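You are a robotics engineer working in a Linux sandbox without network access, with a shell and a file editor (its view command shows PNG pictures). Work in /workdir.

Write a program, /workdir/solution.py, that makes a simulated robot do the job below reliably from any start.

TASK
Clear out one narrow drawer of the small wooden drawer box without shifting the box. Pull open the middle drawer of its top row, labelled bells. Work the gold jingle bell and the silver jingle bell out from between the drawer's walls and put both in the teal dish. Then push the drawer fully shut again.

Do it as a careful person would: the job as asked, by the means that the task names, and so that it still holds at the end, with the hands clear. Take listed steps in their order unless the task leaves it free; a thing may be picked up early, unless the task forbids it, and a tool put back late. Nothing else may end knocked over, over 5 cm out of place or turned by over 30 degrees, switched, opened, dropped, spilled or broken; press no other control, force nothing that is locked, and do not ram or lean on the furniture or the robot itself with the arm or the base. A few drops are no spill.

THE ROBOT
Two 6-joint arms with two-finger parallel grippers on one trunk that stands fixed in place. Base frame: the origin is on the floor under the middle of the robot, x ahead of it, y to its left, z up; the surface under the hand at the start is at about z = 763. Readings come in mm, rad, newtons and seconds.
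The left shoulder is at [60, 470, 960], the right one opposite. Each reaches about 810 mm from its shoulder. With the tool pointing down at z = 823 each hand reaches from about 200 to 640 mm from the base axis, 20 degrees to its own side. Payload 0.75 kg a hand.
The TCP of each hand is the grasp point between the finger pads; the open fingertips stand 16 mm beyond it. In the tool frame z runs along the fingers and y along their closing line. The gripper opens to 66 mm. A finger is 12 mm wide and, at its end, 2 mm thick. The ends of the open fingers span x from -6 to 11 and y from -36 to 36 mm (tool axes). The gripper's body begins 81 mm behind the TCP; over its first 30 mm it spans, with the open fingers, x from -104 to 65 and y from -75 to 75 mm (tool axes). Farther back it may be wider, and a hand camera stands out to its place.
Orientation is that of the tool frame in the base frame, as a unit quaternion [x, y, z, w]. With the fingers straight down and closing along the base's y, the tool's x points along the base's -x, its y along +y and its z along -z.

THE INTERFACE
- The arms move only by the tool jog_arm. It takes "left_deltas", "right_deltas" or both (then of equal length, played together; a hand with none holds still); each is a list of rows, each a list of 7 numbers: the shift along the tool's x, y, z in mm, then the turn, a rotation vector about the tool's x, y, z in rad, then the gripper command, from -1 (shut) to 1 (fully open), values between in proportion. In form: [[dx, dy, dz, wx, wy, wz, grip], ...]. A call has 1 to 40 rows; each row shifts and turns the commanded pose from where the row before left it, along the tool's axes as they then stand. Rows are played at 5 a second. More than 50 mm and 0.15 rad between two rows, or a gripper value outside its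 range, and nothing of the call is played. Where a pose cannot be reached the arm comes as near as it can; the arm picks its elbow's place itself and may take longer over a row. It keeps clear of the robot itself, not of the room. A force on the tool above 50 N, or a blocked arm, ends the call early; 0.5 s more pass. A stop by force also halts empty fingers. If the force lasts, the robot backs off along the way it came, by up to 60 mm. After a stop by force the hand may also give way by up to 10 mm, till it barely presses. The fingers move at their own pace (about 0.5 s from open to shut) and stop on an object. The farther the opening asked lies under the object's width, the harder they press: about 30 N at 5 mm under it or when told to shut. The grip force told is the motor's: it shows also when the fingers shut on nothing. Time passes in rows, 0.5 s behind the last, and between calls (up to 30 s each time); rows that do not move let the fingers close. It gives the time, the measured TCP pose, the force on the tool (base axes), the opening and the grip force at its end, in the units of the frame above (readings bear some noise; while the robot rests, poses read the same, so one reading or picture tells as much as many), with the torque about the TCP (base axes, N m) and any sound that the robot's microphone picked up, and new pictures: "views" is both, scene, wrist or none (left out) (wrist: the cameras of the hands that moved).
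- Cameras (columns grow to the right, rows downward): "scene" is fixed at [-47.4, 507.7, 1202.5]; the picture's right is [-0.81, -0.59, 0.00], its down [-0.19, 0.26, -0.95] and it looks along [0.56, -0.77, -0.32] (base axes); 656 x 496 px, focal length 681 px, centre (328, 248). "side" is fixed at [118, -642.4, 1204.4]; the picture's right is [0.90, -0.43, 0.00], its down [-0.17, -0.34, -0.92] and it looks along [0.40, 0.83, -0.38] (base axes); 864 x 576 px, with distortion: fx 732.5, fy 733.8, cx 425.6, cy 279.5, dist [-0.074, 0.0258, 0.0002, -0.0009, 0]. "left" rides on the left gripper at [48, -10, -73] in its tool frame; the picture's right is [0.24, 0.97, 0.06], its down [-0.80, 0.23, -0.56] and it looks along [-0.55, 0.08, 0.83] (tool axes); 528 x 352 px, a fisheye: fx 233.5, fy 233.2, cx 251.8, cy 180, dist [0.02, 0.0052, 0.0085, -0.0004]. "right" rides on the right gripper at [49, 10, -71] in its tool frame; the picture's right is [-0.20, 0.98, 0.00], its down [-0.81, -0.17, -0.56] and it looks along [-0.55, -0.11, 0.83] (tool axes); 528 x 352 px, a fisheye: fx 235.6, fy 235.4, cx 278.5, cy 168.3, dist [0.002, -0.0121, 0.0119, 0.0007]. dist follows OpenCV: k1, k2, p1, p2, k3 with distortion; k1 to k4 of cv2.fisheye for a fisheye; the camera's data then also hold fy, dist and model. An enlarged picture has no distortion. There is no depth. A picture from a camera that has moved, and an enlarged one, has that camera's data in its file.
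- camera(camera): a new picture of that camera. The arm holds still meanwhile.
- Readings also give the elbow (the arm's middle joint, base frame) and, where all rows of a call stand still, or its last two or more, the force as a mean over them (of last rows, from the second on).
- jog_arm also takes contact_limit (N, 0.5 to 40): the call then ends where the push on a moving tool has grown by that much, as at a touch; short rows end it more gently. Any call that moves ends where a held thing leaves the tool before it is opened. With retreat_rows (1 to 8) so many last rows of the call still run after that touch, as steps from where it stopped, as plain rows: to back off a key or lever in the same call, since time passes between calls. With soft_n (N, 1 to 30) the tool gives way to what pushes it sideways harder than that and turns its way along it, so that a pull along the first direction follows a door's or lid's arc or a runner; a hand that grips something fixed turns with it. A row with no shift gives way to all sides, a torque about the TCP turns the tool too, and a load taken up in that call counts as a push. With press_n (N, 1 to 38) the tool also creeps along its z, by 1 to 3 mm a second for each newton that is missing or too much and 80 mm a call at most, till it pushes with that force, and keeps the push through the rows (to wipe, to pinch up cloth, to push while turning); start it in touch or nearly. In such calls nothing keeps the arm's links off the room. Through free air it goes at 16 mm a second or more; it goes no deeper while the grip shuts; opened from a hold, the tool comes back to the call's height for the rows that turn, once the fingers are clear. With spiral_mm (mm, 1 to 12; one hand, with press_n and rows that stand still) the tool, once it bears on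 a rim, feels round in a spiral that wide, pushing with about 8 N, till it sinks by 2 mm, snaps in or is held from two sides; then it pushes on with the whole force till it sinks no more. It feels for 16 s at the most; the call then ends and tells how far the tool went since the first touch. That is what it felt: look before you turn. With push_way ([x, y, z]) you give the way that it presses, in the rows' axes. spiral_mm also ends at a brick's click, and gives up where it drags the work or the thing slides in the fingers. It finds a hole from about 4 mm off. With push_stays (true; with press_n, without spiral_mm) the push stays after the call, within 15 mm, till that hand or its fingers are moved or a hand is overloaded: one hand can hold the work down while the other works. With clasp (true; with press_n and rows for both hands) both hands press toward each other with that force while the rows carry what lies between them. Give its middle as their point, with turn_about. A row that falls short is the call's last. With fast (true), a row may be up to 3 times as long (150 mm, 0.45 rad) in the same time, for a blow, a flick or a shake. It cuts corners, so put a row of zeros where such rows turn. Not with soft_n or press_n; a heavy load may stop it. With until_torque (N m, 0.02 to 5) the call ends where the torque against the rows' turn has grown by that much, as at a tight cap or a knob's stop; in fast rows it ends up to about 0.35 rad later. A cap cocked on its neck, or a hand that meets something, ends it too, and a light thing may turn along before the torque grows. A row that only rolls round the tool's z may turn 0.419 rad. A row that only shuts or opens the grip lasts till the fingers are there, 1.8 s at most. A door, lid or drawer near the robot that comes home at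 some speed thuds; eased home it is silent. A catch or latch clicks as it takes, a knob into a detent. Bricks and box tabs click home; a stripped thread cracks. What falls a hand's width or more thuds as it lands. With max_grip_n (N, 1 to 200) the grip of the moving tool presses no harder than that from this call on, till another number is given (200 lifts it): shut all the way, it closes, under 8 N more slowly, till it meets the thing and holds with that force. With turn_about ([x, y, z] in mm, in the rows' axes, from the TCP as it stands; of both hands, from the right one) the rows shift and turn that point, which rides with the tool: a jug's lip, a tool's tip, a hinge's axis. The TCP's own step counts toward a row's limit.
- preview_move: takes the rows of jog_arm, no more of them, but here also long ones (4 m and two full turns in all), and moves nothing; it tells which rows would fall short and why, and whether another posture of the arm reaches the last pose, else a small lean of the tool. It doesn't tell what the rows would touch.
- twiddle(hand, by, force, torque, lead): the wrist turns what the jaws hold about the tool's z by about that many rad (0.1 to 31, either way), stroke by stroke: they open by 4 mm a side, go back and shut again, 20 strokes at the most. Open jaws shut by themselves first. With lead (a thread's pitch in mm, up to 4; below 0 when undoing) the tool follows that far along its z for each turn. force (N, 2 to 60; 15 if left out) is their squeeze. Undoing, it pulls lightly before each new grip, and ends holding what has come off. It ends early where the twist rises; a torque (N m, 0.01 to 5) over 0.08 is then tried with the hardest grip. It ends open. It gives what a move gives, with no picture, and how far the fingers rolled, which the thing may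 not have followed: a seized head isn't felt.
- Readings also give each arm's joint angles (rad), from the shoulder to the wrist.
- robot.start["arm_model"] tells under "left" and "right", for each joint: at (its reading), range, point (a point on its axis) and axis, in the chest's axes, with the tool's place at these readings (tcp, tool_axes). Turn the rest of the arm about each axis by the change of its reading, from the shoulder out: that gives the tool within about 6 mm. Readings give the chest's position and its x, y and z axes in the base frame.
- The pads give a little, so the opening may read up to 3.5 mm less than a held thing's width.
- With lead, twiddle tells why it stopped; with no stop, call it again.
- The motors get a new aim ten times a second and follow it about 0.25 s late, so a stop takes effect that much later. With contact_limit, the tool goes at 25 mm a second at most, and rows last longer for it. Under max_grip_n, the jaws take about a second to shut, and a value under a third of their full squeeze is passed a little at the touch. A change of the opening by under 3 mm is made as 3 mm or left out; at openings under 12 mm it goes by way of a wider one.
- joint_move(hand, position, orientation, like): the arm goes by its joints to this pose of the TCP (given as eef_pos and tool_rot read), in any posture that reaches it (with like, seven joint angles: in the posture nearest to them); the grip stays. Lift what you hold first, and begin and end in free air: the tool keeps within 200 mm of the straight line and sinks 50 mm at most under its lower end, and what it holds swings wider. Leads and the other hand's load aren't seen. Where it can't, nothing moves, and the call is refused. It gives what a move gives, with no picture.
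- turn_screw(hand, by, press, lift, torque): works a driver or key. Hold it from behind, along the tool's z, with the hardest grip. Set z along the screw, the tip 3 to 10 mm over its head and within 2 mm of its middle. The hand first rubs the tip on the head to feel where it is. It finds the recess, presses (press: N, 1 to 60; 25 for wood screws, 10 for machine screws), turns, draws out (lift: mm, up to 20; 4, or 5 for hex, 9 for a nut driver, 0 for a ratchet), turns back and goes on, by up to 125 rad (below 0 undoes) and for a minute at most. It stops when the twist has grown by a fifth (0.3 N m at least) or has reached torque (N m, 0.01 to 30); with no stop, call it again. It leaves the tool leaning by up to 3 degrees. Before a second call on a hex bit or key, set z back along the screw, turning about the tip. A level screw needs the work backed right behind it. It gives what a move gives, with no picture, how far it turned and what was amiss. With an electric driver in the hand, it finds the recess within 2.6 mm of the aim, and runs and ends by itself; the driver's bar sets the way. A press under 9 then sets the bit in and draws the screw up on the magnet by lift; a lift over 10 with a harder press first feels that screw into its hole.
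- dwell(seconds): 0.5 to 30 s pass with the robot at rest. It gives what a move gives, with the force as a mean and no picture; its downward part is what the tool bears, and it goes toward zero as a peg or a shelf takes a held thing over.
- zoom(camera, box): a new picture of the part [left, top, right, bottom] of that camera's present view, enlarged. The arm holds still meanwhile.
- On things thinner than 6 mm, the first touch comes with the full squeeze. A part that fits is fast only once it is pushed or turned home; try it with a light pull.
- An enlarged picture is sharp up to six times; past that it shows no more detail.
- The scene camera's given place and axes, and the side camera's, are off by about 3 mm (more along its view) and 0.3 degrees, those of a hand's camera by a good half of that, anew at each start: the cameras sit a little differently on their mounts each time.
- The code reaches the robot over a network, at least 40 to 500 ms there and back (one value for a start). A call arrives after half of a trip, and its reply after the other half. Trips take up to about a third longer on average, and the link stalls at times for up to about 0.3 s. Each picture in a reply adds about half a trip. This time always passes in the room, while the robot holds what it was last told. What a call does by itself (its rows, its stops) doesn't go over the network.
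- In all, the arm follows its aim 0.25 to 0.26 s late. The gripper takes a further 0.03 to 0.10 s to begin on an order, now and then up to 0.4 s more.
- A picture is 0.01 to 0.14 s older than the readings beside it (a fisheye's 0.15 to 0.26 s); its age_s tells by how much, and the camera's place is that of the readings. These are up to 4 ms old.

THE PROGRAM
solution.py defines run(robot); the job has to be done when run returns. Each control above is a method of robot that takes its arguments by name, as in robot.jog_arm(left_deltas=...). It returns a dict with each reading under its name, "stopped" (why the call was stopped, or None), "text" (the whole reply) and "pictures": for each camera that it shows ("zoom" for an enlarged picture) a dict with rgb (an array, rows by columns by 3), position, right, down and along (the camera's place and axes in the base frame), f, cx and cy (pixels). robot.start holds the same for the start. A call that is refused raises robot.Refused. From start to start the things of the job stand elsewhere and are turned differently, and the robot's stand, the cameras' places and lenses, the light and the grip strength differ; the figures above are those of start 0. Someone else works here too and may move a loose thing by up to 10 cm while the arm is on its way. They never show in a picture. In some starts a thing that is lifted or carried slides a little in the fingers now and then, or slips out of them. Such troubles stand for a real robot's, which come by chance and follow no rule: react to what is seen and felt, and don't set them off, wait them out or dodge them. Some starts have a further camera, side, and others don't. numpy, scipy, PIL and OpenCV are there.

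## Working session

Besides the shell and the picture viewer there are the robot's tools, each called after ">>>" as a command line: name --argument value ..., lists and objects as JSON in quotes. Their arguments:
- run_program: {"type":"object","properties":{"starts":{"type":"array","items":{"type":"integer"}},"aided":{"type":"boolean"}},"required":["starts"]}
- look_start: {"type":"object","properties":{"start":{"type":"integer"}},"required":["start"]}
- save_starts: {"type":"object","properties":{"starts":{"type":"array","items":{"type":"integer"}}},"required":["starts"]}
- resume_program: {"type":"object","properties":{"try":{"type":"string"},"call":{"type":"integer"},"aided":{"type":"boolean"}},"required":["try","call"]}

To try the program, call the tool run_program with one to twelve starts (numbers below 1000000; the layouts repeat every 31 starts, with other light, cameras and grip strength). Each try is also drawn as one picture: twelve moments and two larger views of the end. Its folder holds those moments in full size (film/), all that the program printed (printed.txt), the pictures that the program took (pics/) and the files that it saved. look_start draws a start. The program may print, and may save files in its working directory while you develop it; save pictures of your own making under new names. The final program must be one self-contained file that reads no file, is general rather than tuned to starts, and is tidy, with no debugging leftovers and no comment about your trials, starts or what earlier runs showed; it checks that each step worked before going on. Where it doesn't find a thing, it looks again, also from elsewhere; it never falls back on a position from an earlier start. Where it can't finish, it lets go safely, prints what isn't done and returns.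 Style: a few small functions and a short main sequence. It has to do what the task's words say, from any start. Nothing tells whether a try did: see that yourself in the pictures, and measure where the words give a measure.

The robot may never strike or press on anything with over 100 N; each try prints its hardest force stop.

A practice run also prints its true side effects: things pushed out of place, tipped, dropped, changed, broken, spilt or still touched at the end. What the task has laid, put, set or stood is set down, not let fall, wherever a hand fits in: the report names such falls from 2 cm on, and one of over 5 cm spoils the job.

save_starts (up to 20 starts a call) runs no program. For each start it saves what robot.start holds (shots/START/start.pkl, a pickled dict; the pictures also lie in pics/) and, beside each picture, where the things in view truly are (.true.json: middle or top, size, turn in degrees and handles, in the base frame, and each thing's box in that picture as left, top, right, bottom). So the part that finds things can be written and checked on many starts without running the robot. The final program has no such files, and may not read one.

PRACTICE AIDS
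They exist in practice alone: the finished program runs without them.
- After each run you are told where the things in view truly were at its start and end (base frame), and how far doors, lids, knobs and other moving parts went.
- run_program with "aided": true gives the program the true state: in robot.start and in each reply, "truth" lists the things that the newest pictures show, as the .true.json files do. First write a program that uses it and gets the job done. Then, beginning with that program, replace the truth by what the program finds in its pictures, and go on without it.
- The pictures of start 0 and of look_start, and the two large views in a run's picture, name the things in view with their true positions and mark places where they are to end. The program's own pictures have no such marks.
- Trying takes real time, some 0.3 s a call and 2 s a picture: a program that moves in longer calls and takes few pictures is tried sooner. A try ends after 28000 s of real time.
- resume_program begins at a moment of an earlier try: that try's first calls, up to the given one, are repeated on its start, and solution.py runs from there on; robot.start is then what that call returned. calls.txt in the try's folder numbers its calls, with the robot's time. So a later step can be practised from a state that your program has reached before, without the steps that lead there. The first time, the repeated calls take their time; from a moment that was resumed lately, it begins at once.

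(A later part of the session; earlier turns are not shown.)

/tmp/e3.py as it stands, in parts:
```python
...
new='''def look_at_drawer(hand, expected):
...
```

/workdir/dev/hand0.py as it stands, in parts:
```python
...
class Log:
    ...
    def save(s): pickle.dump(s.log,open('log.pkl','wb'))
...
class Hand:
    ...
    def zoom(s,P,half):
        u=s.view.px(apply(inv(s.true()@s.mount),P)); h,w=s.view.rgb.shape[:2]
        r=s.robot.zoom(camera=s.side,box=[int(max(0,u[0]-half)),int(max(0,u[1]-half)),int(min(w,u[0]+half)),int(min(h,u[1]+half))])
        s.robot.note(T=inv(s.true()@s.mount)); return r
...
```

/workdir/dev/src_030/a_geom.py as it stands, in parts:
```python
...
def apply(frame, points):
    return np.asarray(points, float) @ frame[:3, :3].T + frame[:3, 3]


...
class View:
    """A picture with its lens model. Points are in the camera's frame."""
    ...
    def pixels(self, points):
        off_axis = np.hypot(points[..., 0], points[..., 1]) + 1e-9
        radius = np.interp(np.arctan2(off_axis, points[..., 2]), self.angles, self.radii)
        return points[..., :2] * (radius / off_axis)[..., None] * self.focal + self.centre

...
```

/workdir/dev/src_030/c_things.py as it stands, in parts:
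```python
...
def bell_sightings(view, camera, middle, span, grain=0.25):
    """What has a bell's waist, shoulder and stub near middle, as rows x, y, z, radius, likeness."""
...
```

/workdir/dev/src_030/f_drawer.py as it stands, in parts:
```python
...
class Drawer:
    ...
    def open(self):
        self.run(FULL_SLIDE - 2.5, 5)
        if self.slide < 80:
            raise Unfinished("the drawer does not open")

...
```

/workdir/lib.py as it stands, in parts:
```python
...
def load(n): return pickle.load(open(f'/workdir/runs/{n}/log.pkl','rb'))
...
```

```bash
cd /workdir; cat > mz.py <<'E'
import sys,glob,os
from PIL import Image, ImageDraw
run,out=sys.argv[1],sys.argv[2]
names=sys.argv[3:] or [os.path.basename(p)[:-4] for p in sorted(glob.glob(f"runs/{run}/pics/*zoom.png"))]
n=len(names); C=4 if n>9 else 3
W,H=1320//C,990//C
m=Image.new("RGB",(W*C,H*((n+C-1)//C)))
for i,nm in enumerate(names):
    im=Image.open(f"runs/{run}/pics/{nm}.png").convert("RGB"); im.thumbnail((W,H))
    ImageDraw.Draw(im).text((3,3),nm,fill=(255,255,0))
    m.paste(im,(i%C*W,i//C*H))
m.save(out)
E
python mz.py 031_start6210 v/m6210.png; python mz.py 031_start6216 v/m6216.png
```

```text
(no output)
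```

View /workdir/v/m6210.png

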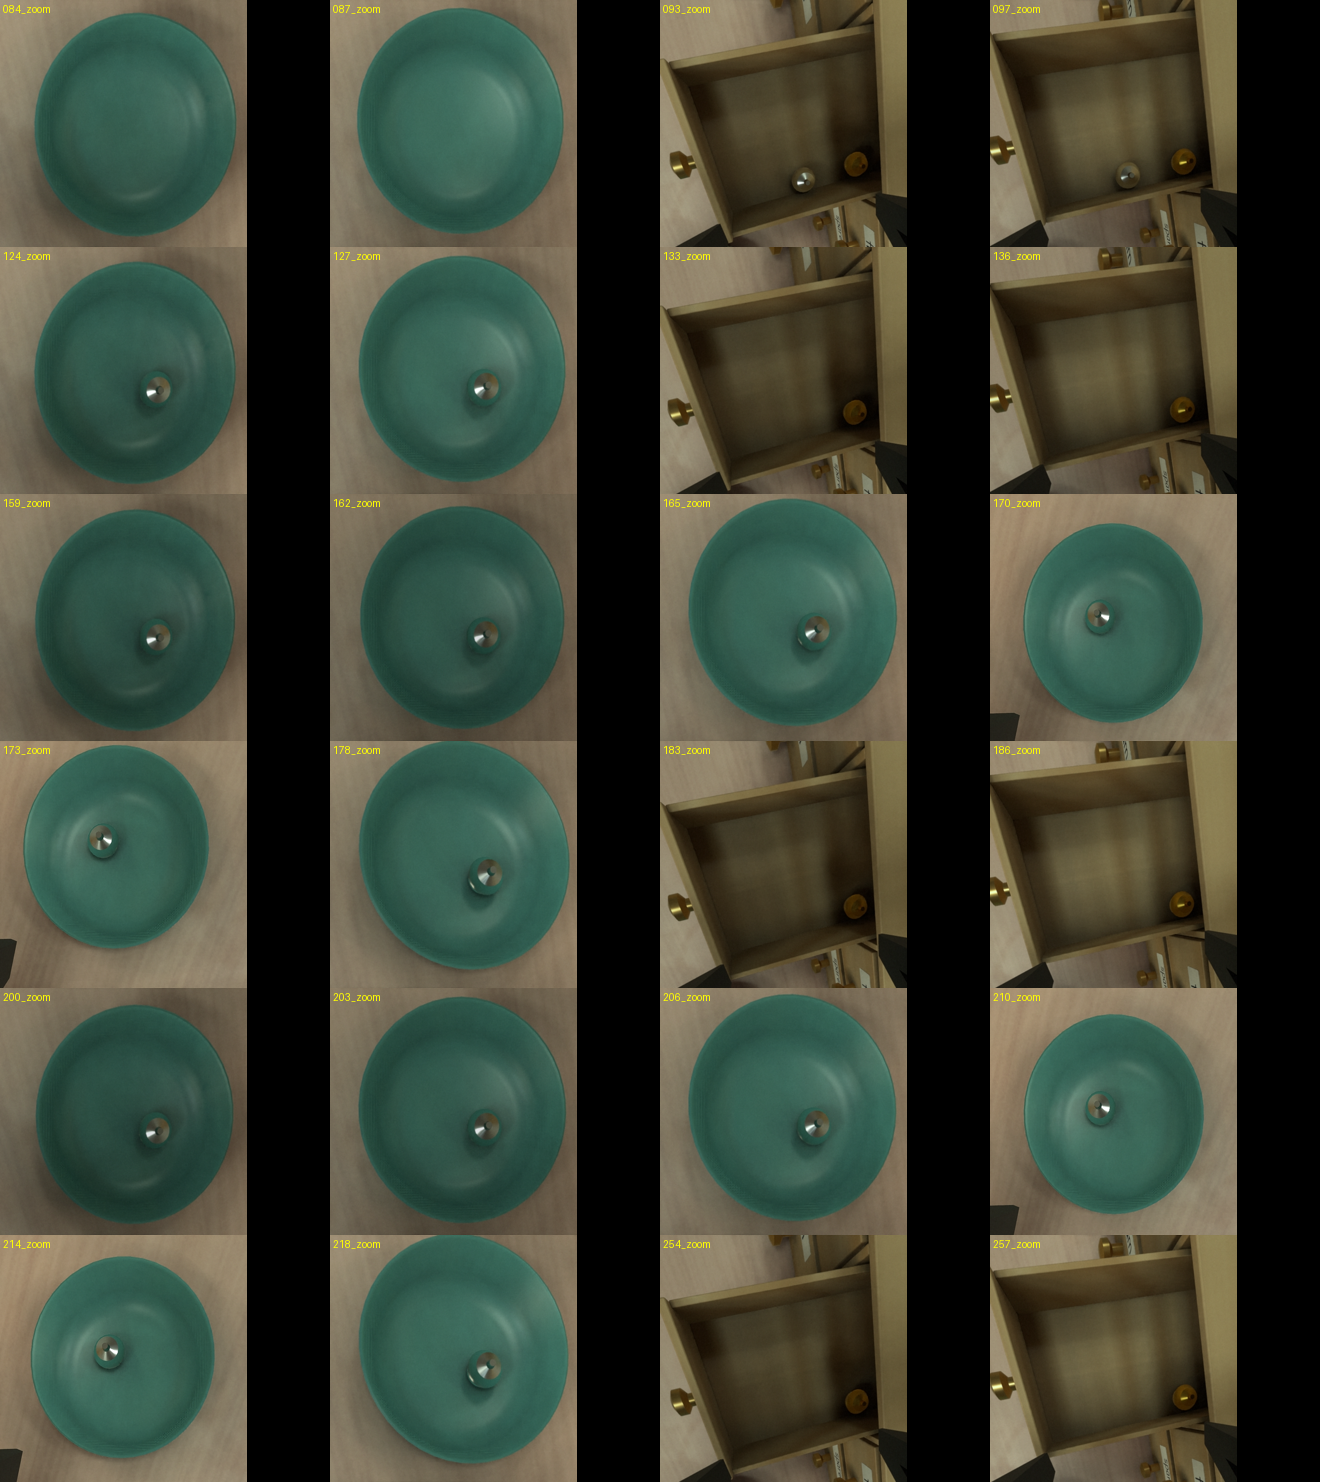

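View /workdir/v/m6216.png

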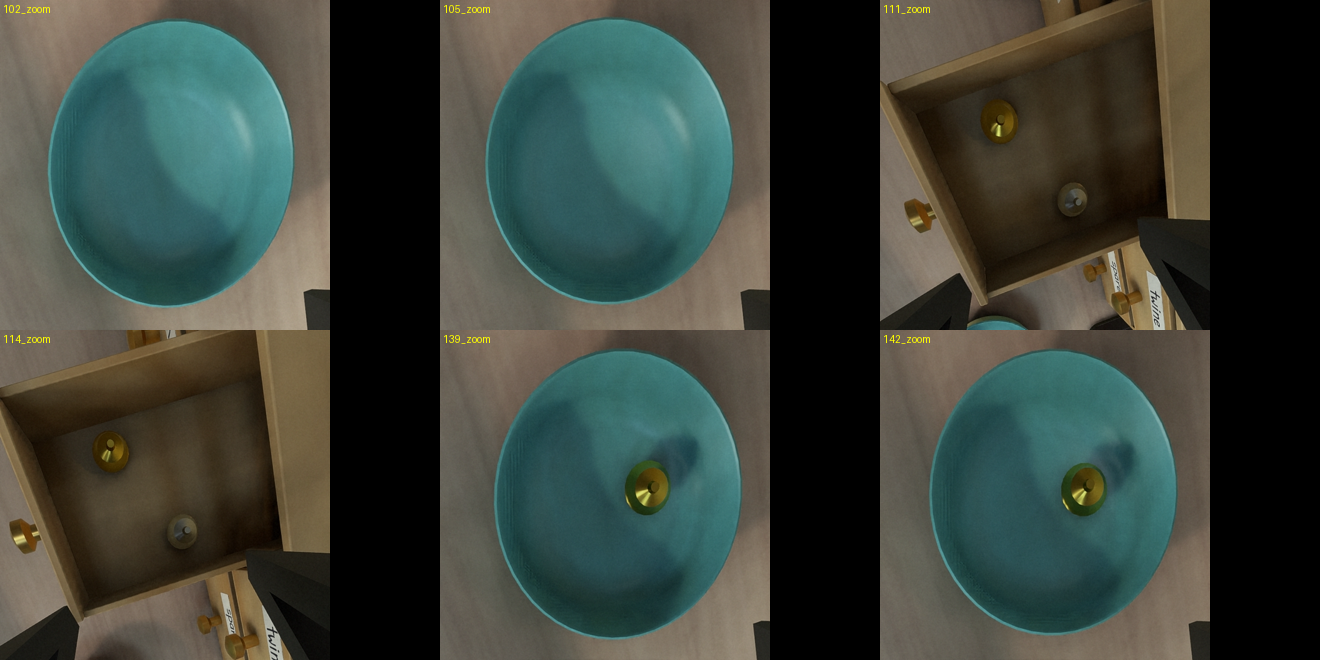

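```bash
cd /workdir
cat lib.py; cat build.sh; ls dev src; cat ed.py; cat lg.sh an.sh; cat t20.py
```

```text
import glob,pickle,numpy as np
src=''.join(open(f).read() for f in sorted(glob.glob('/workdir/src/*.py')))
exec(src)
np.set_printoptions(suppress=True,precision=1,linewidth=250)
def truth(r): return {x['name']:x for x in r.get('truth',[])}
def true_box(r):
    t=truth(r); a=t['bells drawer']['axis']
    R=Rotation.from_euler('z',np.arctan2(-a[1],-a[0])).as_matrix()
    return pose(R,np.array(t['bells drawer']['handles'][0])+R@[15+t['bells drawer']['now'],0,0])
def load(n): return pickle.load(open(f'/workdir/runs/{n}/log.pkl','rb'))
import json,time,sys,io,contextlib
def layout(s):
    d=pickle.load(open(f'/workdir/shots/{s}/start.pkl','rb')); th={}
    for f in glob.glob(f'/workdir/shots/{s}/pics/*.true.json'):
        for t in json.load(open(f))['things']: th[t['name']]=t
    d['truth']=list(th.values()); return d,true_box(d),th
class Rb: pass
def hands_of(s):
    d,B,th=layout(s); r=Rb(); r.start=d; H=[]
    for side in ('left','right'):
        h=Hand(r,side); h.fit=Calibration(h.chain,h.fit.told_mount,B); H.append(h)
    return H,np.r_[apply(inv(B),th['sorting dish']['centre'])[:2],-59,46]
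def quiet(f,*a,**k):
    with contextlib.redirect_stdout(io.StringIO()): return f(*a,**k)
def sub(f,a,b):
    f=glob.glob('/workdir/src/%s*'%f)[0]; s=open(f).read(); assert s.count(a)>=1,(f,a); open(f,'w').write(s.replace(a,b))
#!/bin/bash
cd /workdir; cat src/*.py dev/wrap.py dev/$1.py > solution.py
dev:
base.py
drop.py
drw.py
full.py
grips.py
hand0.py
kin0.py
lose.py
m1.py
m2.py
m3.py
m4.py
src_013
src_017
src_019
src_024
src_028
src_030
vis0.py
wrap.py

src:
a_geom.py
b_box.py
c_things.py
d_arm.py
e_plan.py
f_drawer.py
g_bells.py
h_main.py
import glob
def sub(f,a,b):
    f=glob.glob('/workdir/src/%s*'%f)[0]; s=open(f).read(); assert s.count(a)>=1,(f,a); open(f,'w').write(s.replace(a,b))
#!/bin/bash
grep -vE '^  (move|sight|dish|label)' runs/$1/out.txt | sed -E 's/sort \[[^]]*\] [0-9]+ //; s/\[[^]]*, 0\.[23][0-9]?\] ?//g; s/ +/ /g' | awk '{k=$0; sub(/#[0-9]+/,"",k); if(k!=p)print; p=k}' | cut -c1-200
#!/bin/bash
for d in runs/$1*; do echo "== $d"; grep -E '## grasp|STOP|SOUND|Not done|Traceback|Error|grip 0 ' $d/out.txt | sed -E 's/ +/ /g; s/## grasp//; s/ grip 0 ([0-9.]+) [0-9.]+/g\1/' | tr '\n' ';' | cut -c1-900; echo; done
from lib import *
O,P=hand_outline()
for s in map(int,sys.argv[1:]):
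    H,dish=hands_of(s); sc=Scene(94.5,dish,[]); print('layout',s); t=time.time()
    for x in (-80,-70,-45,-15,0,10,22):
        row=[]
        for y in (-30,-15,0,15,30):
            p=max((quiet(plan_reach,h,np.array([x,y,-7,8.5]),sc) for h in H),key=lambda p:p.merit); pts=apply(p.tool,O+p.gap*P)
            row.append('%s%5.1f (%4.1f %4.1f %4.1f)'%(p.hand.side[0],p.merit,p.point[2]-16+8.5*abs(p.tool[2,1]),p.gap-17,clearance(pts,sc).min()))
        print('%4d'%x,*row)
    print('%.2fs a plan'%((time.time()-t)/70))
```

```bash
cd /workdir; grep -n "#DEV" src/*.py; wc -l src/*.py; cat dev/log*.py 2>/dev/null | head -150; ls runs/031_start6216/pics | head -20; cat runs/031_start6216/pics/139_zoom.json; ls runs/029_start4014
```

```text
src/b_box.py:103:    print('  label contrast %.2f' % contrast.max(), 'slide %.1f' % (weight @ slides / weight.sum()))  #DEV
src/c_things.py:48:    print('  dish %.2f' % fits.max(), points[row, column], radii[size], 'colour %.2f %.2f' % ((green - red)[row, column], (blue - red)[row, column]))  #DEV
src/d_arm.py:88:        self.surprise = surprise  #DEV
src/d_arm.py:161:                print('STOP', self.reply["stopped"][:90])  #DEV
src/d_arm.py:166:                print('STOP', [line for line in self.reply["text"].split('\n') if "out of reach" in line])  #DEV
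src/d_arm.py:198:        print('  move', self.side[0], (inv(box) @ goal)[:3, 3], 'err', (self.tool() - inv(box) @ goal)[:3, 3], 'F', self.reading('ft_force'), 'gap', self.reading('finger_gap'), 't', self.reply['t'], '#', len(self.robot.log) - 1)  #DEV
src/d_arm.py:199:        self.robot.note(goal=inv(box) @ goal, tool=self.tool(), way=way, q=last, lead=lead, reached=reached, first=first, step=step)  #DEV
src/d_arm.py:210:        arrived = self.play(stages(self.aim, aim, 4) + [aim])  #DEV
src/d_arm.py:211:        print('  move', self.side[0], touch[:3, 3], 'err', (self.tool() - touch)[:3, 3], 'F', self.reading('ft_force'), 'gap', self.reading('finger_gap'), 't', self.reply['t'], '#', len(self.robot.log) - 1)  #DEV
src/d_arm.py:212:        return arrived  #DEV
src/d_arm.py:239:        print('  grip', gap, self.reading('finger_gap'), self.reading('grasp_force'))  #DEV
src/d_arm.py:244:        self.robot.note(cam=self.camera(), tool=self.tool(), gap=self.reading('finger_gap'))  #DEV
src/d_arm.py:254:        self.robot.note(cam=self.camera(), tool=self.tool(), gap=self.reading('finger_gap'))  #DEV
src/d_arm.py:268:        before = self.tool()  #DEV
src/d_arm.py:275:        print('  sight', agreeing, taken, 'chi %.0f' % getattr(self.fit, 'surprise', 0), 'jump', (self.tool() - before)[:3, 3], 'box', self.fit.state[:3], 'zeros', self.fit.state[4:10] * 1000, 'mount', self.fit.state[10:13])  #DEV
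src/d_arm.py:276:        self.robot.note(cam=self.camera(), tool=self.tool(), seen=box, agreeing=agreeing)  #DEV
src/e_plan.py:101:        notes.append((merit, '  plan %s %s merit %.1f %s room %.1f' % (hand.side, bell, merit, best.x, clearance(apply(tool, outline + gap * opening), scene).min())))  #DEV
src/e_plan.py:102:        if roll == 90: print(max(notes)[1])  #DEV
src/e_plan.py:105:    notes = []  #DEV
src/f_drawer.py:14:                print('  find', agreeing, (camera @ box)[:3, 3])  #DEV
src/f_drawer.py:109:            print('  leg lag %.1f crept %.1f drag %.1f' % (lag, crept, self.drag)); rep(hand.robot)  #DEV
src/f_drawer.py:112:        rep(hand.robot)  #DEV
src/f_drawer.py:124:            rep(hand.robot)  #DEV
src/f_drawer.py:129:        rep(hand.robot)  #DEV
src/f_drawer.py:137:            rep(self.hands[0].robot)  #DEV
src/f_drawer.py:139:                rep(self.hands[0].robot)  #DEV
src/f_drawer.py:141:            rep(self.hands[0].robot)  #DEV
src/g_bells.py:32:    print('  bells near', middle, *[str(b.round(2).tolist()) for b in matches]); rep(hands[0].robot)  #DEV
src/g_bells.py:114:    rep(hand.robot)  #DEV
src/g_bells.py:117:    rep(hand.robot)  #DEV
src/g_bells.py:131:        rep(hand.robot)  #DEV
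src/g_bells.py:135:    rep(hand.robot)  #DEV
src/g_bells.py:166:    print('## grasp', grasp.hand.side, grasp.bell, 'merit %.1f' % grasp.merit)  #DEV
  149 src/a_geom.py
  117 src/b_box.py
   51 src/c_things.py
  311 src/d_arm.py
  108 src/e_plan.py
  158 src/f_drawer.py
  199 src/g_bells.py
   37 src/h_main.py
 1130 total
000_left.json
000_left.png
000_right.json
000_right.png
000_scene.json
000_scene.png
000_side.json
000_side.png
003_left.json
003_left.png
006_left.json
006_left.png
008_left.json
008_left.png
010_left.json
010_left.png
013_left.json
013_left.png
015_left.json
015_left.png
{"position": [312.6, -114.5, 990.4], "right": [0.9423, -0.2663, 0.2028], "down": [-0.3325, -0.8156, 0.4735], "along": [0.0394, -0.5136, -0.8571], "f": 848.8, "cx": 214.9, "cy": 766.0, "age_s": 0.21}calls.txt
film
film.png
log.pkl
out.txt
pics
printed.txt
solution.py
```

```bash
cd /workdir; cat dev/wrap.py dev/full.py; cat dev/drop.py; ls runs/*/log.pkl | wc -l; du -sh runs; nproc
```

```text
import pickle, contextlib, traceback
np.set_printoptions(suppress=True,precision=1,linewidth=250)
class Log:
    def __init__(s, robot):
        s.r=robot; s.log=[('start',{},robot.start)]; s.start=robot.start; s.Refused=robot.Refused
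    def __getattr__(s,n):
        def f(**k):
            out=getattr(s.r,n)(**k); s.log.append((n,k,out))
            for key in out:
                if 'sound' in key or 'hear' in key: print('SOUND',key,out[key])
            return out
        return f
    def note(s,**k): s.log[-1][1].update(k)
def truth(r): return {x['name']:x for x in r.get('truth',[])}
def true_box(r):
    t=truth(r); a=t['bells drawer']['axis']
    R=Rotation.from_euler('z',np.arctan2(-a[1],-a[0])).as_matrix()
    return pose(R,np.array(t['bells drawer']['handles'][0])+R@[15+t['bells drawer']['now'],0,0])
def rep(robot):
    r=robot.log[-1][2]
    if 'truth' not in r: return
    B=inv(true_box(robot.start))
    print('   TRUTH #%d'%(len(robot.log)-1),*[f"{x['name'][:4]} {apply(B,x['centre'])} {x.get('now',x.get('tilt'))}" for x in r['truth'] if 'bell' in x['name'] or 'box' in x['name'] or 'dish' in x['name']])
job=run
def run(robot):
    robot=Log(robot)
    with open('out.txt','w') as f, contextlib.redirect_stdout(f):
        try: main(robot)
        except Exception: traceback.print_exc(file=f)
    pickle.dump(robot.log,open('log.pkl','wb'))
def main(robot):
    job(robot)
def main(robot):
    left, right = Hand(robot, "left"), Hand(robot, "right")
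    left.other, right.other = right, left
    hands = ready_hands(left, right); drawer=Drawer(hands); drawer.open(); dish=find_dish(hands,np.array([-100,-150,0.]))
    rng=np.random.default_rng(int(robot.start['left_eef_pos'][0]*10)); B=inv(true_box(robot.start))
    bells=look_for_bells(hands, in_drawer(drawer.slide, 66), (58, 36))
    def where(name):
        for n,k,o in robot.log[::-1]:
            if name in truth(o): t=truth(o)[name]; return apply(B,t['centre']),t.get('tilt',0)
    names=[x['name'] for x in robot.log[-1][2]['truth'] if 'jingle' in x['name']]; print(names)
    R=bells[0][3]
    def allb():
        return [(apply(B,x['centre']),x.get('tilt',0)) for x in robot.log[-1][2]['truth'] if 'jingle' in x['name']]
    for first in bells:
        b=first
        for it in range(5):
          try:
            others=[np.r_[p,R] for p,_ in allb() if norm((p-b[:3])[:2])>8]
            sc=Scene(drawer.slide,dish,others+[b])
            g=choose_grasp(hands,[b],sc); hand=g.hand
            ok=take_bell(g); print('## took',ok,b,g.merit)
            if not ok: break
            kind=rng.choice(['drawer','dish','table']) if it else 'drawer'
            spot={'drawer':in_drawer(drawer.slide,50)+[0,0,62],'dish':in_dish(dish)+[0,0,50],'table':np.array([-175,rng.uniform(-40,60),-30])}[kind]
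            for _ in range(300):
                axes=attitude(rng.uniform(-30,50),rng.uniform(-45,45),rng.uniform(-120,120),hand.heading(spot))
                tool=holding(axes,g.point,spot); pts=apply(tool,hand_outline(30))
                tilt=np.degrees(np.arccos((axes@g.tool[2,:3])[2]))
                if tilt>40 and clearance(pts,sc._replace(bells=others)).min()>5 and pts[:,2].min()>-70 and hand.reaches(tool) and hand.reaches(shifted(tool,[0,0,90-spot[2]])): break
            else: tool=holding(g.tool[:3,:3],g.point,spot)
            hand.move(shifted(tool,[0,0,90-spot[2]])); hand.move(tool,12); hand.grip(30); hand.move(shifted(tool,[0,0,90-spot[2]]))
            next(views_onto(hands,np.r_[spot[:2],-50]))
            new=[(p,t) for p,t in allb() if all(norm(p-o[:3])>3 for o in others)]
            print('## dropped',kind,tilt,new)
            p=new[0][0]; z=-7 if p[2]>-30 else (TABLE_Z+DISH_FLOOR+7 if norm((p-dish[:3])[:2])<dish[3]-5 else TABLE_Z+7)
            seen=look_for_bells(hands,np.r_[p[:2]+rng.uniform(-25,25,2)*[1,z<-20]-[0,p[1]*(z>-20)],z],(60,60))
            b=np.r_[p[:2],z,R]
          except (Unfinished,IndexError) as e: print('## skip',e); break
109
5.9G	runs
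2
```

```bash
cd /workdir; cat > t56.py <<'E'
from lib import *
from PIL import Image
for n in ('139_zoom','142_zoom'):
    p=json.load(open(f'runs/031_start6216/pics/{n}.json')); p['rgb']=np.array(Image.open(f'runs/031_start6216/pics/{n}.png').convert('RGB'))
    v=View(p); s=bell_sightings(v,v.told,np.array([361,-135,762.]),55)
    for r in s: print(n,r.round(2).tolist(),v.pixels(apply(inv(v.told),r[:3])),p['rgb'].shape)
E
python t56.py; ./build.sh full
```

```text
139_zoom [322.75, -108.0, 762.0, 10.5, 0.27] [ 44.9 251.3] (528, 528, 3)
139_zoom [339.5, -172.0, 762.0, 7.25, 0.36] [193.1 502.3] (528, 528, 3)
139_zoom [345.25, -158.75, 762.0, 7.0, 0.27] [199.8 445.3] (528, 528, 3)
139_zoom [351.25, -99.25, 762.0, 8.75, 0.26] [151.8 167.7] (528, 528, 3)
139_zoom [379.25, -169.75, 762.0, 10.5, 0.36] [331.1 446.4] (528, 528, 3)
139_zoom [388.25, -126.25, 762.0, 9.25, 1.46] [330.8 252.7] (528, 528, 3)
139_zoom [403.5, -119.25, 762.0, 7.25, 0.57] [385.1 199.8] (528, 528, 3)
139_zoom [404.75, -103.0, 762.0, 10.25, 0.29] [378.6 115.5] (528, 528, 3)
139_zoom [406.75, -161.0, 762.0, 7.75, 0.3] [422.5 379.7] (528, 528, 3)
142_zoom [321.0, -106.75, 762.0, 9.75, 0.28] [ 40.9 227.3] (528, 528, 3)
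142_zoom [334.25, -145.25, 762.0, 7.0, 0.27] [144.2 389.5] (528, 528, 3)
142_zoom [345.0, -100.25, 762.0, 7.0, 0.29] [133.2 166.9] (528, 528, 3)
142_zoom [348.0, -177.25, 762.0, 7.0, 0.35] [228.8 503.8] (528, 528, 3)
142_zoom [365.25, -182.75, 762.0, 7.0, 0.26] [295.5 506.3] (528, 528, 3)
142_zoom [372.5, -88.5, 762.0, 7.0, 0.28] [235.9  73.7] (528, 528, 3)
142_zoom [385.0, -127.75, 762.0, 9.0, 1.44] [324.1 255.5] (528, 528, 3)
142_zoom [386.25, -166.5, 762.0, 10.5, 0.29] [358.5 420.9] (528, 528, 3)
142_zoom [400.75, -121.5, 762.0, 7.0, 0.56] [380.8 209. ] (528, 528, 3)
142_zoom [403.0, -101.5, 762.0, 8.25, 0.32] [374.9 107.7] (528, 528, 3)
142_zoom [406.0, -157.25, 762.0, 7.5, 0.29] [424.3 362.1] (528, 528, 3)
142_zoom [411.5, -89.75, 762.0, 7.0, 0.33] [401.1  36.4] (528, 528, 3)
```

>>> run_program --starts '[6210,6212,6216]' --aided true

```text
start 6210: the program ran to its end; ended at 327 s after 171 calls; force stops 0; side effects: none; picture: runs/032_start6210/film.png
truly, at the start (base frame, mm): bells drawer middle [513.0, -63.0, 839.0], slid to 0.0 (shut 0.0, open 95.0); sorting dish middle [309.0, -179.0, 767.0], turned 104.0 degrees; small drawer box middle [523.0, -64.0, 818.0], turned -95.0 degrees; twine drawer middle [504.0, -156.0, 839.0], slid to 0.0 (shut 0.0, open 95.0); buttons drawer middle [521.0, 29.0, 839.0], slid to 0.0 (shut 0.0, open 95.0); spare drawer middle [504.0, -156.0, 778.0], slid to 0.0 (shut 0.0, open 95.0); foam drawer middle [521.0, 29.0, 778.0], slid to 0.0 (shut 0.0, open 95.0); enamel dot backing film middle [467.0, 153.0, 755.0], turned -147.0 degrees; large enamel dot middle [497.0, 159.0, 757.0], turned -147.0 degrees; large enamel dot middle [490.0, 168.0, 757.0], turned -147.0 degrees; gems drawer middle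 [513.0, -63.0, 778.0], slid to 0.0 (shut 0.0, open 95.0); large enamel dot middle [484.0, 178.0, 757.0], turned -147.0 degrees; large enamel dot middle [478.0, 188.0, 757.0], turned -147.0 degrees; blue pulpboard tag middle [491.0, 248.0, 755.0], turned -103.0 degrees; ink pad lid middle [591.0, -369.0, 767.0], turned -79.0 degrees; press crank middle [733.0, 114.0, 887.0], turned to 0.0 degrees (shut 0.0, open 1080.0)
truly, at the end (base frame, mm): bells drawer middle [513.0, -62.0, 839.0], slid to 0.0 (shut 0.0, open 95.0); jingle bell middle [305.0, -186.0, 768.0], turned 124.0 degrees; sorting dish middle [309.0, -179.0, 767.0], turned 104.0 degrees; jingle bell middle [312.0, -166.0, 767.0], turned 132.0 degrees; small drawer box middle [522.0, -63.0, 818.0], turned -96.0 degrees; cocoa card middle [490.0, -516.0, 762.0], turned -93.0 degrees; cream pulpboard tag middle [508.0, 344.0, 755.0], turned -83.0 degrees; blue pulpboard tag middle [491.0, 248.0, 755.0], turned -103.0 degrees; pull tab middle [506.0, -594.0, 762.0], slid to -0.0 (shut 0.0, open 12.0); twine drawer middle [504.0, -155.0, 839.0], slid to 0.0 (shut 0.0, open 95.0); twine spool middle [483.0, -136.0, 841.0], turned -95.0 degrees; glass craft mat middle [562.0, -533.0, 757.0], turned -95.0 degrees; clear stamp block middle [486.0, -663.0, 767.0], turned -95.0 degrees; ink pad lid middle [591.0, -369.0, 767.0], turned -79.0 degrees; large enamel dot middle [478.0, 188.0, 757.0], turned -147.0 degrees; large enamel dot middle [484.0, 178.0, 757.0], turned -147.0 degrees
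truly, parts that move: bells drawer slides from 0 (shut) to 95 (open) mm: 0 at the start, 0 to 94.3 on the way, 0 at the end; twine drawer slides from 0 (shut) to 95 (open) mm: 0 at the start, 0 to 0 on the way, 0 at the end; buttons drawer slides from 0 (shut) to 95 (open) mm: 0 at the start, 0 to 0 on the way, 0 at the end; spare drawer slides from 0 (shut) to 95 (open) mm: 0 at the start, 0 to 0 on the way, 0 at the end; foam drawer slides from 0 (shut) to 95 (open) mm: 0 at the start, 0 to 0 on the way, 0 at the end; gems drawer slides from 0 (shut) to 95 (open) mm: 0 at the start, 0 to 0 on the way, 0 at the end; press crank turns from 0 (shut) to 1080 (open) degrees: 0 at the start, 0 to 0 on the way, 0 at the end; pull tab slides from 0 (shut) to 12 (open) mm: -0 at the start, -0 to -0 on the way, -0 at the end

start 6212: the program ran to its end; ended at 450 s after 230 calls; force stops 0; side effects: none; picture: runs/032_start6212/film.png
truly, at the start (base frame, mm): bells drawer middle [600.0, 11.0, 845.0], slid to 0.0 (shut 0.0, open 95.0); sorting dish middle [423.0, -187.0, 774.0], turned 140.0 degrees; small drawer box middle [610.0, 11.0, 825.0], turned -88.0 degrees; buttons drawer middle [597.0, 104.0, 845.0], slid to 0.0 (shut 0.0, open 95.0); small enamel dot middle [499.0, 207.0, 763.0], turned -102.0 degrees; small enamel dot middle [501.0, 216.0, 763.0], turned -102.0 degrees; small enamel dot middle [510.0, 205.0, 763.0], turned -102.0 degrees; small enamel dot middle [503.0, 224.0, 763.0], turned -102.0 degrees; small enamel dot middle [512.0, 213.0, 763.0], turned -102.0 degrees; small enamel dot middle [521.0, 202.0, 763.0], turned -102.0 degrees; small enamel dot middle [523.0, 211.0, 763.0], turned -102.0 degrees; small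 enamel dot middle [533.0, 200.0, 763.0], turned -102.0 degrees; enamel dot backing film middle [527.0, 230.0, 761.0], turned -102.0 degrees; foam drawer middle [597.0, 104.0, 784.0], slid to 0.0 (shut 0.0, open 95.0); twine drawer middle [604.0, -82.0, 845.0], slid to 0.0 (shut 0.0, open 95.0); gems drawer middle [600.0, 11.0, 784.0], slid to 0.0 (shut 0.0, open 95.0)
truly, at the end (base frame, mm): bells drawer middle [600.0, 10.0, 845.0], slid to 0.0 (shut 0.0, open 95.0); jingle bell middle [446.0, -202.0, 773.0], turned 61.0 degrees; sorting dish middle [423.0, -187.0, 774.0], turned 140.0 degrees; jingle bell middle [418.0, -173.0, 773.0], turned 77.0 degrees; small drawer box middle [609.0, 10.0, 825.0], turned -88.0 degrees; blue pulpboard tag middle [531.0, 324.0, 761.0], turned -132.0 degrees; large enamel dot middle [510.0, 262.0, 763.0], turned -102.0 degrees; small enamel dot middle [506.0, 242.0, 763.0], turned -102.0 degrees; large enamel dot middle [521.0, 259.0, 763.0], turned -102.0 degrees; small enamel dot middle [504.0, 233.0, 763.0], turned -102.0 degrees; small enamel dot middle [503.0, 224.0, 763.0], turned -102.0 degrees; large enamel dot middle [533.0, 257.0, 763.0], turned -102.0 degrees; small enamel dot middle [501.0, 216.0, 763.0], turned -102.0 degrees; small enamel dot middle [516.0, 231.0, 763.0], turned -102.0 degrees; small enamel dot middle [499.0, 207.0, 763.0], turned -102.0 degrees; small enamel dot middle [512.0, 213.0, 763.0], turned -102.0 degrees
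truly, parts that move: bells drawer slides from 0 (shut) to 95 (open) mm: 0 at the start, 0 to 94.4 on the way, 0 at the end; buttons drawer slides from 0 (shut) to 95 (open) mm: 0 at the start, 0 to 0 on the way, 0 at the end; foam drawer slides from 0 (shut) to 95 (open) mm: 0 at the start, 0 to 0 on the way, 0 at the end; twine drawer slides from 0 (shut) to 95 (open) mm: 0 at the start, 0 to 0 on the way, 0 at the end; gems drawer slides from 0 (shut) to 95 (open) mm: 0 at the start, 0 to 0 on the way, 0 at the end; spare drawer slides from 0 (shut) to 95 (open) mm: 0 at the start, 0 to 0 on the way, 0 at the end; stamp press lid turns from 0 (shut) to 186 (open) degrees: -1.2 at the start, -1.2 to -1.2 on the way, -1.2 at the end; pull tab slides from 0 (shut) to 12 (open) mm: -0 at the start, -0 to -0 on the way, -0 at the end

start 6216: the program ran to its end; ended at 381 s after 185 calls; force stops 0; side effects: none; picture: runs/032_start6216/film.png
truly, at the start (base frame, mm): bells drawer middle [551.0, -2.0, 835.0], slid to 0.0 (shut 0.0, open 95.0); sorting dish middle [361.0, -135.0, 764.0], turned -8.0 degrees; small drawer box middle [560.0, -2.0, 814.0], turned -93.0 degrees; twine drawer middle [546.0, -95.0, 835.0], slid to 0.0 (shut 0.0, open 95.0); buttons drawer middle [555.0, 91.0, 835.0], slid to 0.0 (shut 0.0, open 95.0); spare drawer middle [546.0, -95.0, 774.0], slid to 0.0 (shut 0.0, open 95.0); foam drawer middle [555.0, 91.0, 774.0], slid to 0.0 (shut 0.0, open 95.0); enamel dot backing film middle [516.0, 212.0, 751.0], turned -133.0 degrees; gems drawer middle [551.0, -2.0, 774.0], slid to 0.0 (shut 0.0, open 95.0); large enamel dot middle [519.0, 248.0, 753.0], turned -133.0 degrees; large enamel dot middle [528.0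, 240.0, 753.0], turned -133.0 degrees; ink pad lid middle [642.0, -304.0, 763.0], turned -76.0 degrees; cocoa card middle [546.0, -455.0, 758.0], turned -91.0 degrees; cream pulpboard tag middle [486.0, 353.0, 751.0], turned -123.0 degrees; blue pulpboard tag middle [557.0, 296.0, 751.0], turned -141.0 degrees; glass craft mat middle [619.0, -469.0, 754.0], turned -93.0 degrees
truly, at the end (base frame, mm): bells drawer middle [550.0, -2.0, 835.0], slid to 0.5 (shut 0.0, open 95.0); jingle bell middle [368.0, -134.0, 765.0], turned 171.0 degrees; sorting dish middle [361.0, -135.0, 764.0], turned -8.0 degrees; jingle bell middle [349.0, -143.0, 764.0], turned 26.0 degrees; small drawer box middle [560.0, -2.0, 814.0], turned -93.0 degrees; cream pulpboard tag middle [486.0, 353.0, 751.0], turned -123.0 degrees; cocoa card middle [546.0, -455.0, 758.0], turned -91.0 degrees; small enamel dot middle [481.0, 207.0, 753.0], turned -133.0 degrees; small enamel dot middle [487.0, 214.0, 753.0], turned -133.0 degrees; pull tab middle [566.0, -532.0, 758.0], slid to -0.0 (shut 0.0, open 12.0); large enamel dot middle [519.0, 248.0, 753.0], turned -133.0 degrees; clear stamp block middle [548.0, -602.0, 764.0], turned -92.0 degrees; blue pulpboard tag middle [557.0, 296.0, 751.0], turned -141.0 degrees; large enamel dot middle [528.0, 240.0, 753.0], turned -133.0 degrees; enamel dot backing film middle [516.0, 212.0, 751.0], turned -133.0 degrees; large enamel dot middle [536.0, 232.0, 753.0], turned -133.0 degrees
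truly, parts that move: bells drawer slides from 0 (shut) to 95 (open) mm: 0 at the start, 0 to 95 on the way, 0.5 at the end; twine drawer slides from 0 (shut) to 95 (open) mm: 0 at the start, 0 to 0 on the way, 0 at the end; buttons drawer slides from 0 (shut) to 95 (open) mm: 0 at the start, 0 to 0 on the way, 0 at the end; spare drawer slides from 0 (shut) to 95 (open) mm: 0 at the start, 0 to 0 on the way, 0 at the end; foam drawer slides from 0 (shut) to 95 (open) mm: 0 at the start, 0 to 0 on the way, 0 at the end; gems drawer slides from 0 (shut) to 95 (open) mm: 0 at the start, 0 to 0 on the way, 0 at the end; pull tab slides from 0 (shut) to 12 (open) mm: -0 at the start, -0 to -0 on the way, -0 at the end; stamp press lid turns from 0 (shut) to 186 (open) degrees: -1.2 at the start, -1.2 to -1.2 on the way, -1.2 at the end
```

```bash
cd /workdir; ./an.sh 032; grep -E "plan|bells near" runs/032_start6210/out.txt | cut -c1-260; echo; grep -E "plan|bells near" runs/032_start6212/out.txt | cut -c1-260
```

```text
== runs/032_start6210
g15.1; right [-52.6 21.5 -7. 8.8] merit -0.9;g15.7; right [-33.2 -30.9 -7. 9. ] merit -3.2;g15.7;g15.1;

== runs/032_start6212
g15.0; right [-49.9 21.8 -7. 8.5] merit -3.0;g15.0; left [-38.1 -21.4 -7. 8.5] merit -2.1;g15.2; right [-43.7 -4.8 -7. 8.5] merit -2.7;g15.0;g15.0;

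== runs/032_start6216
g15.0; right [-53.7 26. -7. 9. ] merit -1.9;g16.1; right [-27.9 -20.2 -7. 9. ] merit -3.3;g15.7;g15.0;

  bells near [-132.8 -135.   -73.5] [-172.22, -177.62, -73.5, 8.0, 0.28] [-146.22, -175.38, -73.5, 9.38, 0.26]
  bells near [-28.5   0.   -7. ] [-67.08, 30.25, -7.0, 8.38, 0.31] [-52.58, 21.5, -7.0, 8.75, 1.43] [-33.71, -31.0, -7.0, 9.0, 1.16] [20.17, -48.25, -7.0, 8.62, 0.42]
  plan right [-52.6  21.5  -7.    8.8] merit -0.9 [  0.8   5.5 145.5   3.3   0.   10.8   0.    0.    0.    8.7] room 5.9
  plan right [-33.7 -31.   -7.    9. ] merit -3.2 [ -3.8 -15.2 -39.1   3.9   0.   12.8   0.    0.    0.    7.9] room 4.0
  plan left [-52.6  21.5  -7.    8.8] merit -4.8 [ 6.7 -3.5 39.7  4.6  0.  10.4  0.   0.   0.   7.4] room 1.3
  plan left [-33.7 -31.   -7.    9. ] merit -3.7 [  20.9   -5.9 -146.     4.3    0.    12.9    0.     0.     0.     8.4] room 3.2
  plan right [-132.8 -135.   -73.5    8.8] merit -1.9 [  0.8   5.5 145.2   3.3   0.   10.8  -0.4 -14.    4.7   6.2] room 11.0
  plan right [-132.8 -135.   -73.5    9. ] merit -1.9 [ -1.2 -15.8 -48.8   3.9   0.   12.8   3.7 -13.5   4.7   8.1] room 11.3
  plan left [-132.8 -135.   -73.5    8.8] merit -3.3 [ 41.2  17.5 -27.2   4.6   0.   10.4   3.  -13.8   4.3   6.5] room 6.5
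  plan left [-132.8 -135.   -73.5    9. ] merit -4.1 [ 38.9  17.2 -42.6   4.3   0.   12.9  -5.2 -13.    4.2   6.1] room 6.6
  plan right [-132.8 -135.   -73.5    8.8] merit -1.9 [  0.8   5.5 145.2   3.3   0.   10.8  -0.4 -14.    4.7   6.2] room 11.0
  bells near [-132.8 -135.   -73.5] [-172.1, -177.5, -73.5, 8.12, 0.27] [-153.47, -95.0, -73.5, 7.0, 0.26] [-134.72, -143.5, -73.5, 8.88, 1.04] [-130.72, -160.88, -73.5, 8.25, 0.27]
  bells near [-29.   0.  -7.] [-85.15, 30.75, -7.0, 8.75, 0.37] [-33.15, -30.88, -7.0, 9.0, 1.17] [-17.9, -33.75, -7.0, 7.0, 0.28] [20.6, 49.0, -7.0, 9.12, 0.39] [36.1, 57.88, -7.0, 7.5, 0.3]
  plan right [-33.2 -30.9  -7.    9. ] merit -3.2 [ -4.1 -15.3 -39.9   3.6   0.   12.7   0.    0.    0.    8.1] room 3.6
  plan left [-33.2 -30.9  -7.    9. ] merit -3.8 [  21.2   -6.4 -146.     4.1    0.    12.7    0.     0.     0.     7.3] room 3.1
  plan right [-132.8 -135.   -73.5    9. ] merit -2.1 [  3.8  15.8 139.    3.6   0.   12.7   3.   13.7   4.7   8.6] room 7.1
  plan left [-132.8 -135.   -73.5    9. ] merit -4.9 [ 31.7  17.  -28.    4.1   0.   12.7 -10.3   9.5   3.9   6.1] room 3.8
  plan right [-132.8 -135.   -73.5    9. ] merit -2.1 [  3.3  15.7 136.6   3.6   0.   12.7   2.9  13.9   4.6  10.1] room 7.3
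  bells near [-132.8 -135.   -73.5] [-172.35, -177.5, -73.5, 8.12, 0.27] [-134.6, -143.38, -73.5, 8.88, 1.02] [-129.97, -121.5, -73.5, 9.0, 1.15] [-130.72, -161.12, -73.5, 8.12, 0.27] [-102.72, -171.38, -73.5, 7.12, 0.29]

  bells near [-127.  -189.   -73.5] [-163.75, -226.38, -73.5, 8.12, 0.28] [-138.5, -225.38, -73.5, 8.25, 0.32] [-124.25, -228.0, -73.5, 7.0, 0.29]
  bells near [-28.8   0.   -7. ] [-90.17, 52.38, -7.0, 7.0, 0.31] [-49.92, 21.75, -7.0, 8.5, 1.29] [-38.17, -21.38, -7.0, 8.5, 0.99] [20.33, -46.75, -7.0, 10.0, 0.43] [20.96, -33.25, -7.0, 9.38, 0.38]
  plan left [-49.9  21.8  -7.    8.5] merit -5.7 [ 9.8 -0.9 39.4  4.2  0.  11.9  0.   0.   0.   7.7] room 0.5
  plan left [-38.2 -21.4  -7.    8.5] merit -2.1 [  21.2  -10.4 -142.3    3.     0.    11.9    0.     0.     0.     7.3] room 5.7
  plan right [-49.9  21.8  -7.    8.5] merit -3.0 [ 19.3  20.6 -55.3   3.6   0.   12.    0.    0.    0.    8.2] room 4.6
  plan right [-38.2 -21.4  -7.    8.5] merit -5.7 [ 12.8  -3.6 -43.7   4.8   0.   12.6   0.    0.    0.    9.7] room 2.1
  plan left [-127.  -189.   -73.5    8.5] merit -99.0 [52.6  6.6 -4.   4.2  0.  11.9  9.1 -2.   5.5  5.5] room 1.0
  plan left [-127.  -189.   -73.5    8.5] merit -99.0 [52.5 -2.8 -0.9  3.   0.  11.9 -3.1 -9.1  5.5  6.3] room 0.4
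  plan right [-127.  -189.   -73.5    8.5] merit -1.5 [ 11.2 -26.3  62.1   3.6   0.   12.   12.3  -6.7   3.5   5.7] room 7.9
  plan right [-127.  -189.   -73.5    8.5] merit -1.8 [-13.2  -1.4 114.3   4.8   0.   12.6  -6.3  12.4   4.3   5.5] room 8.5
  plan right [-127.  -189.   -73.5    8.5] merit -1.5 [ 11.2 -26.3  62.1   3.6   0.   12.   12.3  -6.7   3.5   5.7] room 7.9
  bells near [-127.  -189.   -73.5] [-164.75, -225.62, -73.5, 8.75, 0.28] [-141.38, -224.25, -73.5, 8.12, 0.29] [-106.38, -204.0, -73.5, 7.62, 1.01]
  bells near [-28.9   0.   -7. ] [-89.36, 52.62, -7.0, 7.0, 0.27] [-38.11, -21.38, -7.0, 8.5, 1.01] [20.64, -48.0, -7.0, 9.25, 0.48] [21.27, -31.88, -7.0, 8.5, 0.35]
  plan left [-38.1 -21.4  -7.    8.5] merit -2.1 [  21.4  -10.5 -142.4    2.6    0.    11.7    0.     0.     0.     7.2] room 5.7
  plan right [-38.1 -21.4  -7.    8.5] merit -5.7 [ 12.6  -4.8 -43.    4.1   0.   12.9   0.    0.    0.    9.8] room 2.1
  plan left [-127.  -189.   -73.5    8.5] merit -99.0 [52.6 -0.1 -1.3  2.6  0.  11.7  1.1 -7.5  5.3  6.7] room 0.2
  plan right [-127.  -189.   -73.5    8.5] merit -1.8 [ -5.  -12.7  46.9   4.1   0.   12.9 -14.   -0.4   4.3   5.6] room 8.4
  plan left [-127.  -189.   -73.5    8.5] merit -99.0 [52.6 -0.1 -1.3  2.6  0.  11.7  1.1 -7.5  5.3  6.7] room 0.2
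  plan left [-44.9   0.   -7.    8.5] merit -4.8 [ 16.8 -12.2  42.7   2.6   0.   11.7   0.    0.    0.    5.7] room 5.9
  bells near [-127.  -189.   -73.5] [-165.0, -225.75, -73.5, 8.62, 0.28] [-141.0, -224.62, -73.5, 8.5, 0.3] [-106.75, -204.0, -73.5, 7.5, 1.01] [-163.88, -226.0, -73.5, 8.5, 0.29] [-163.62, -225.25, -73.5, 9.12, 0.26] [-149.0, -156.5, -73.5, 7.62, 0.28] [-142.
  bells near [-28.7   0.   -7. ] [-43.74, -4.75, -7.0, 8.5, 0.97] [21.01, -48.0, -7.0, 9.12, 0.46] [20.76, -31.25, -7.0, 9.25, 0.37]
  plan left [-43.7  -4.8  -7.    8.5] merit -1.6 [ 18.4 -14.8  39.8   3.4   0.   11.    0.    0.    0.    7.7] room 5.8
  plan right [-43.7  -4.8  -7.    8.5] merit -2.7 [ 16.5  13.2 -46.1   4.1   0.   11.2   0.    0.    0.    9.6] room 3.7
  plan left [-127.  -189.   -73.5    8.5] merit -99.0 [52.3  2.7 -2.2  3.4  0.  11.   4.2 -3.9  5.   5.8] room 0.2
  plan right [-127.  -189.   -73.5    8.5] merit -1.8 [ 14.3  17.4 -57.6   4.1   0.   11.2   0.5  14.    3.9   5.5] room 7.1
  plan right [-127.  -189.   -73.5    8.5] merit -1.8 [  7.   21.1 -80.3   4.1   0.   11.2  -5.1  13.    3.9   5.6] room 7.1
  bells near [-126.  -189.   -73.5] [-164.12, -226.25, -73.5, 8.12, 0.28] [-140.5, -224.62, -73.5, 8.38, 0.28] [-131.12, -174.75, -73.5, 8.5, 1.17] [-105.75, -204.25, -73.5, 7.5, 1.0]
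```

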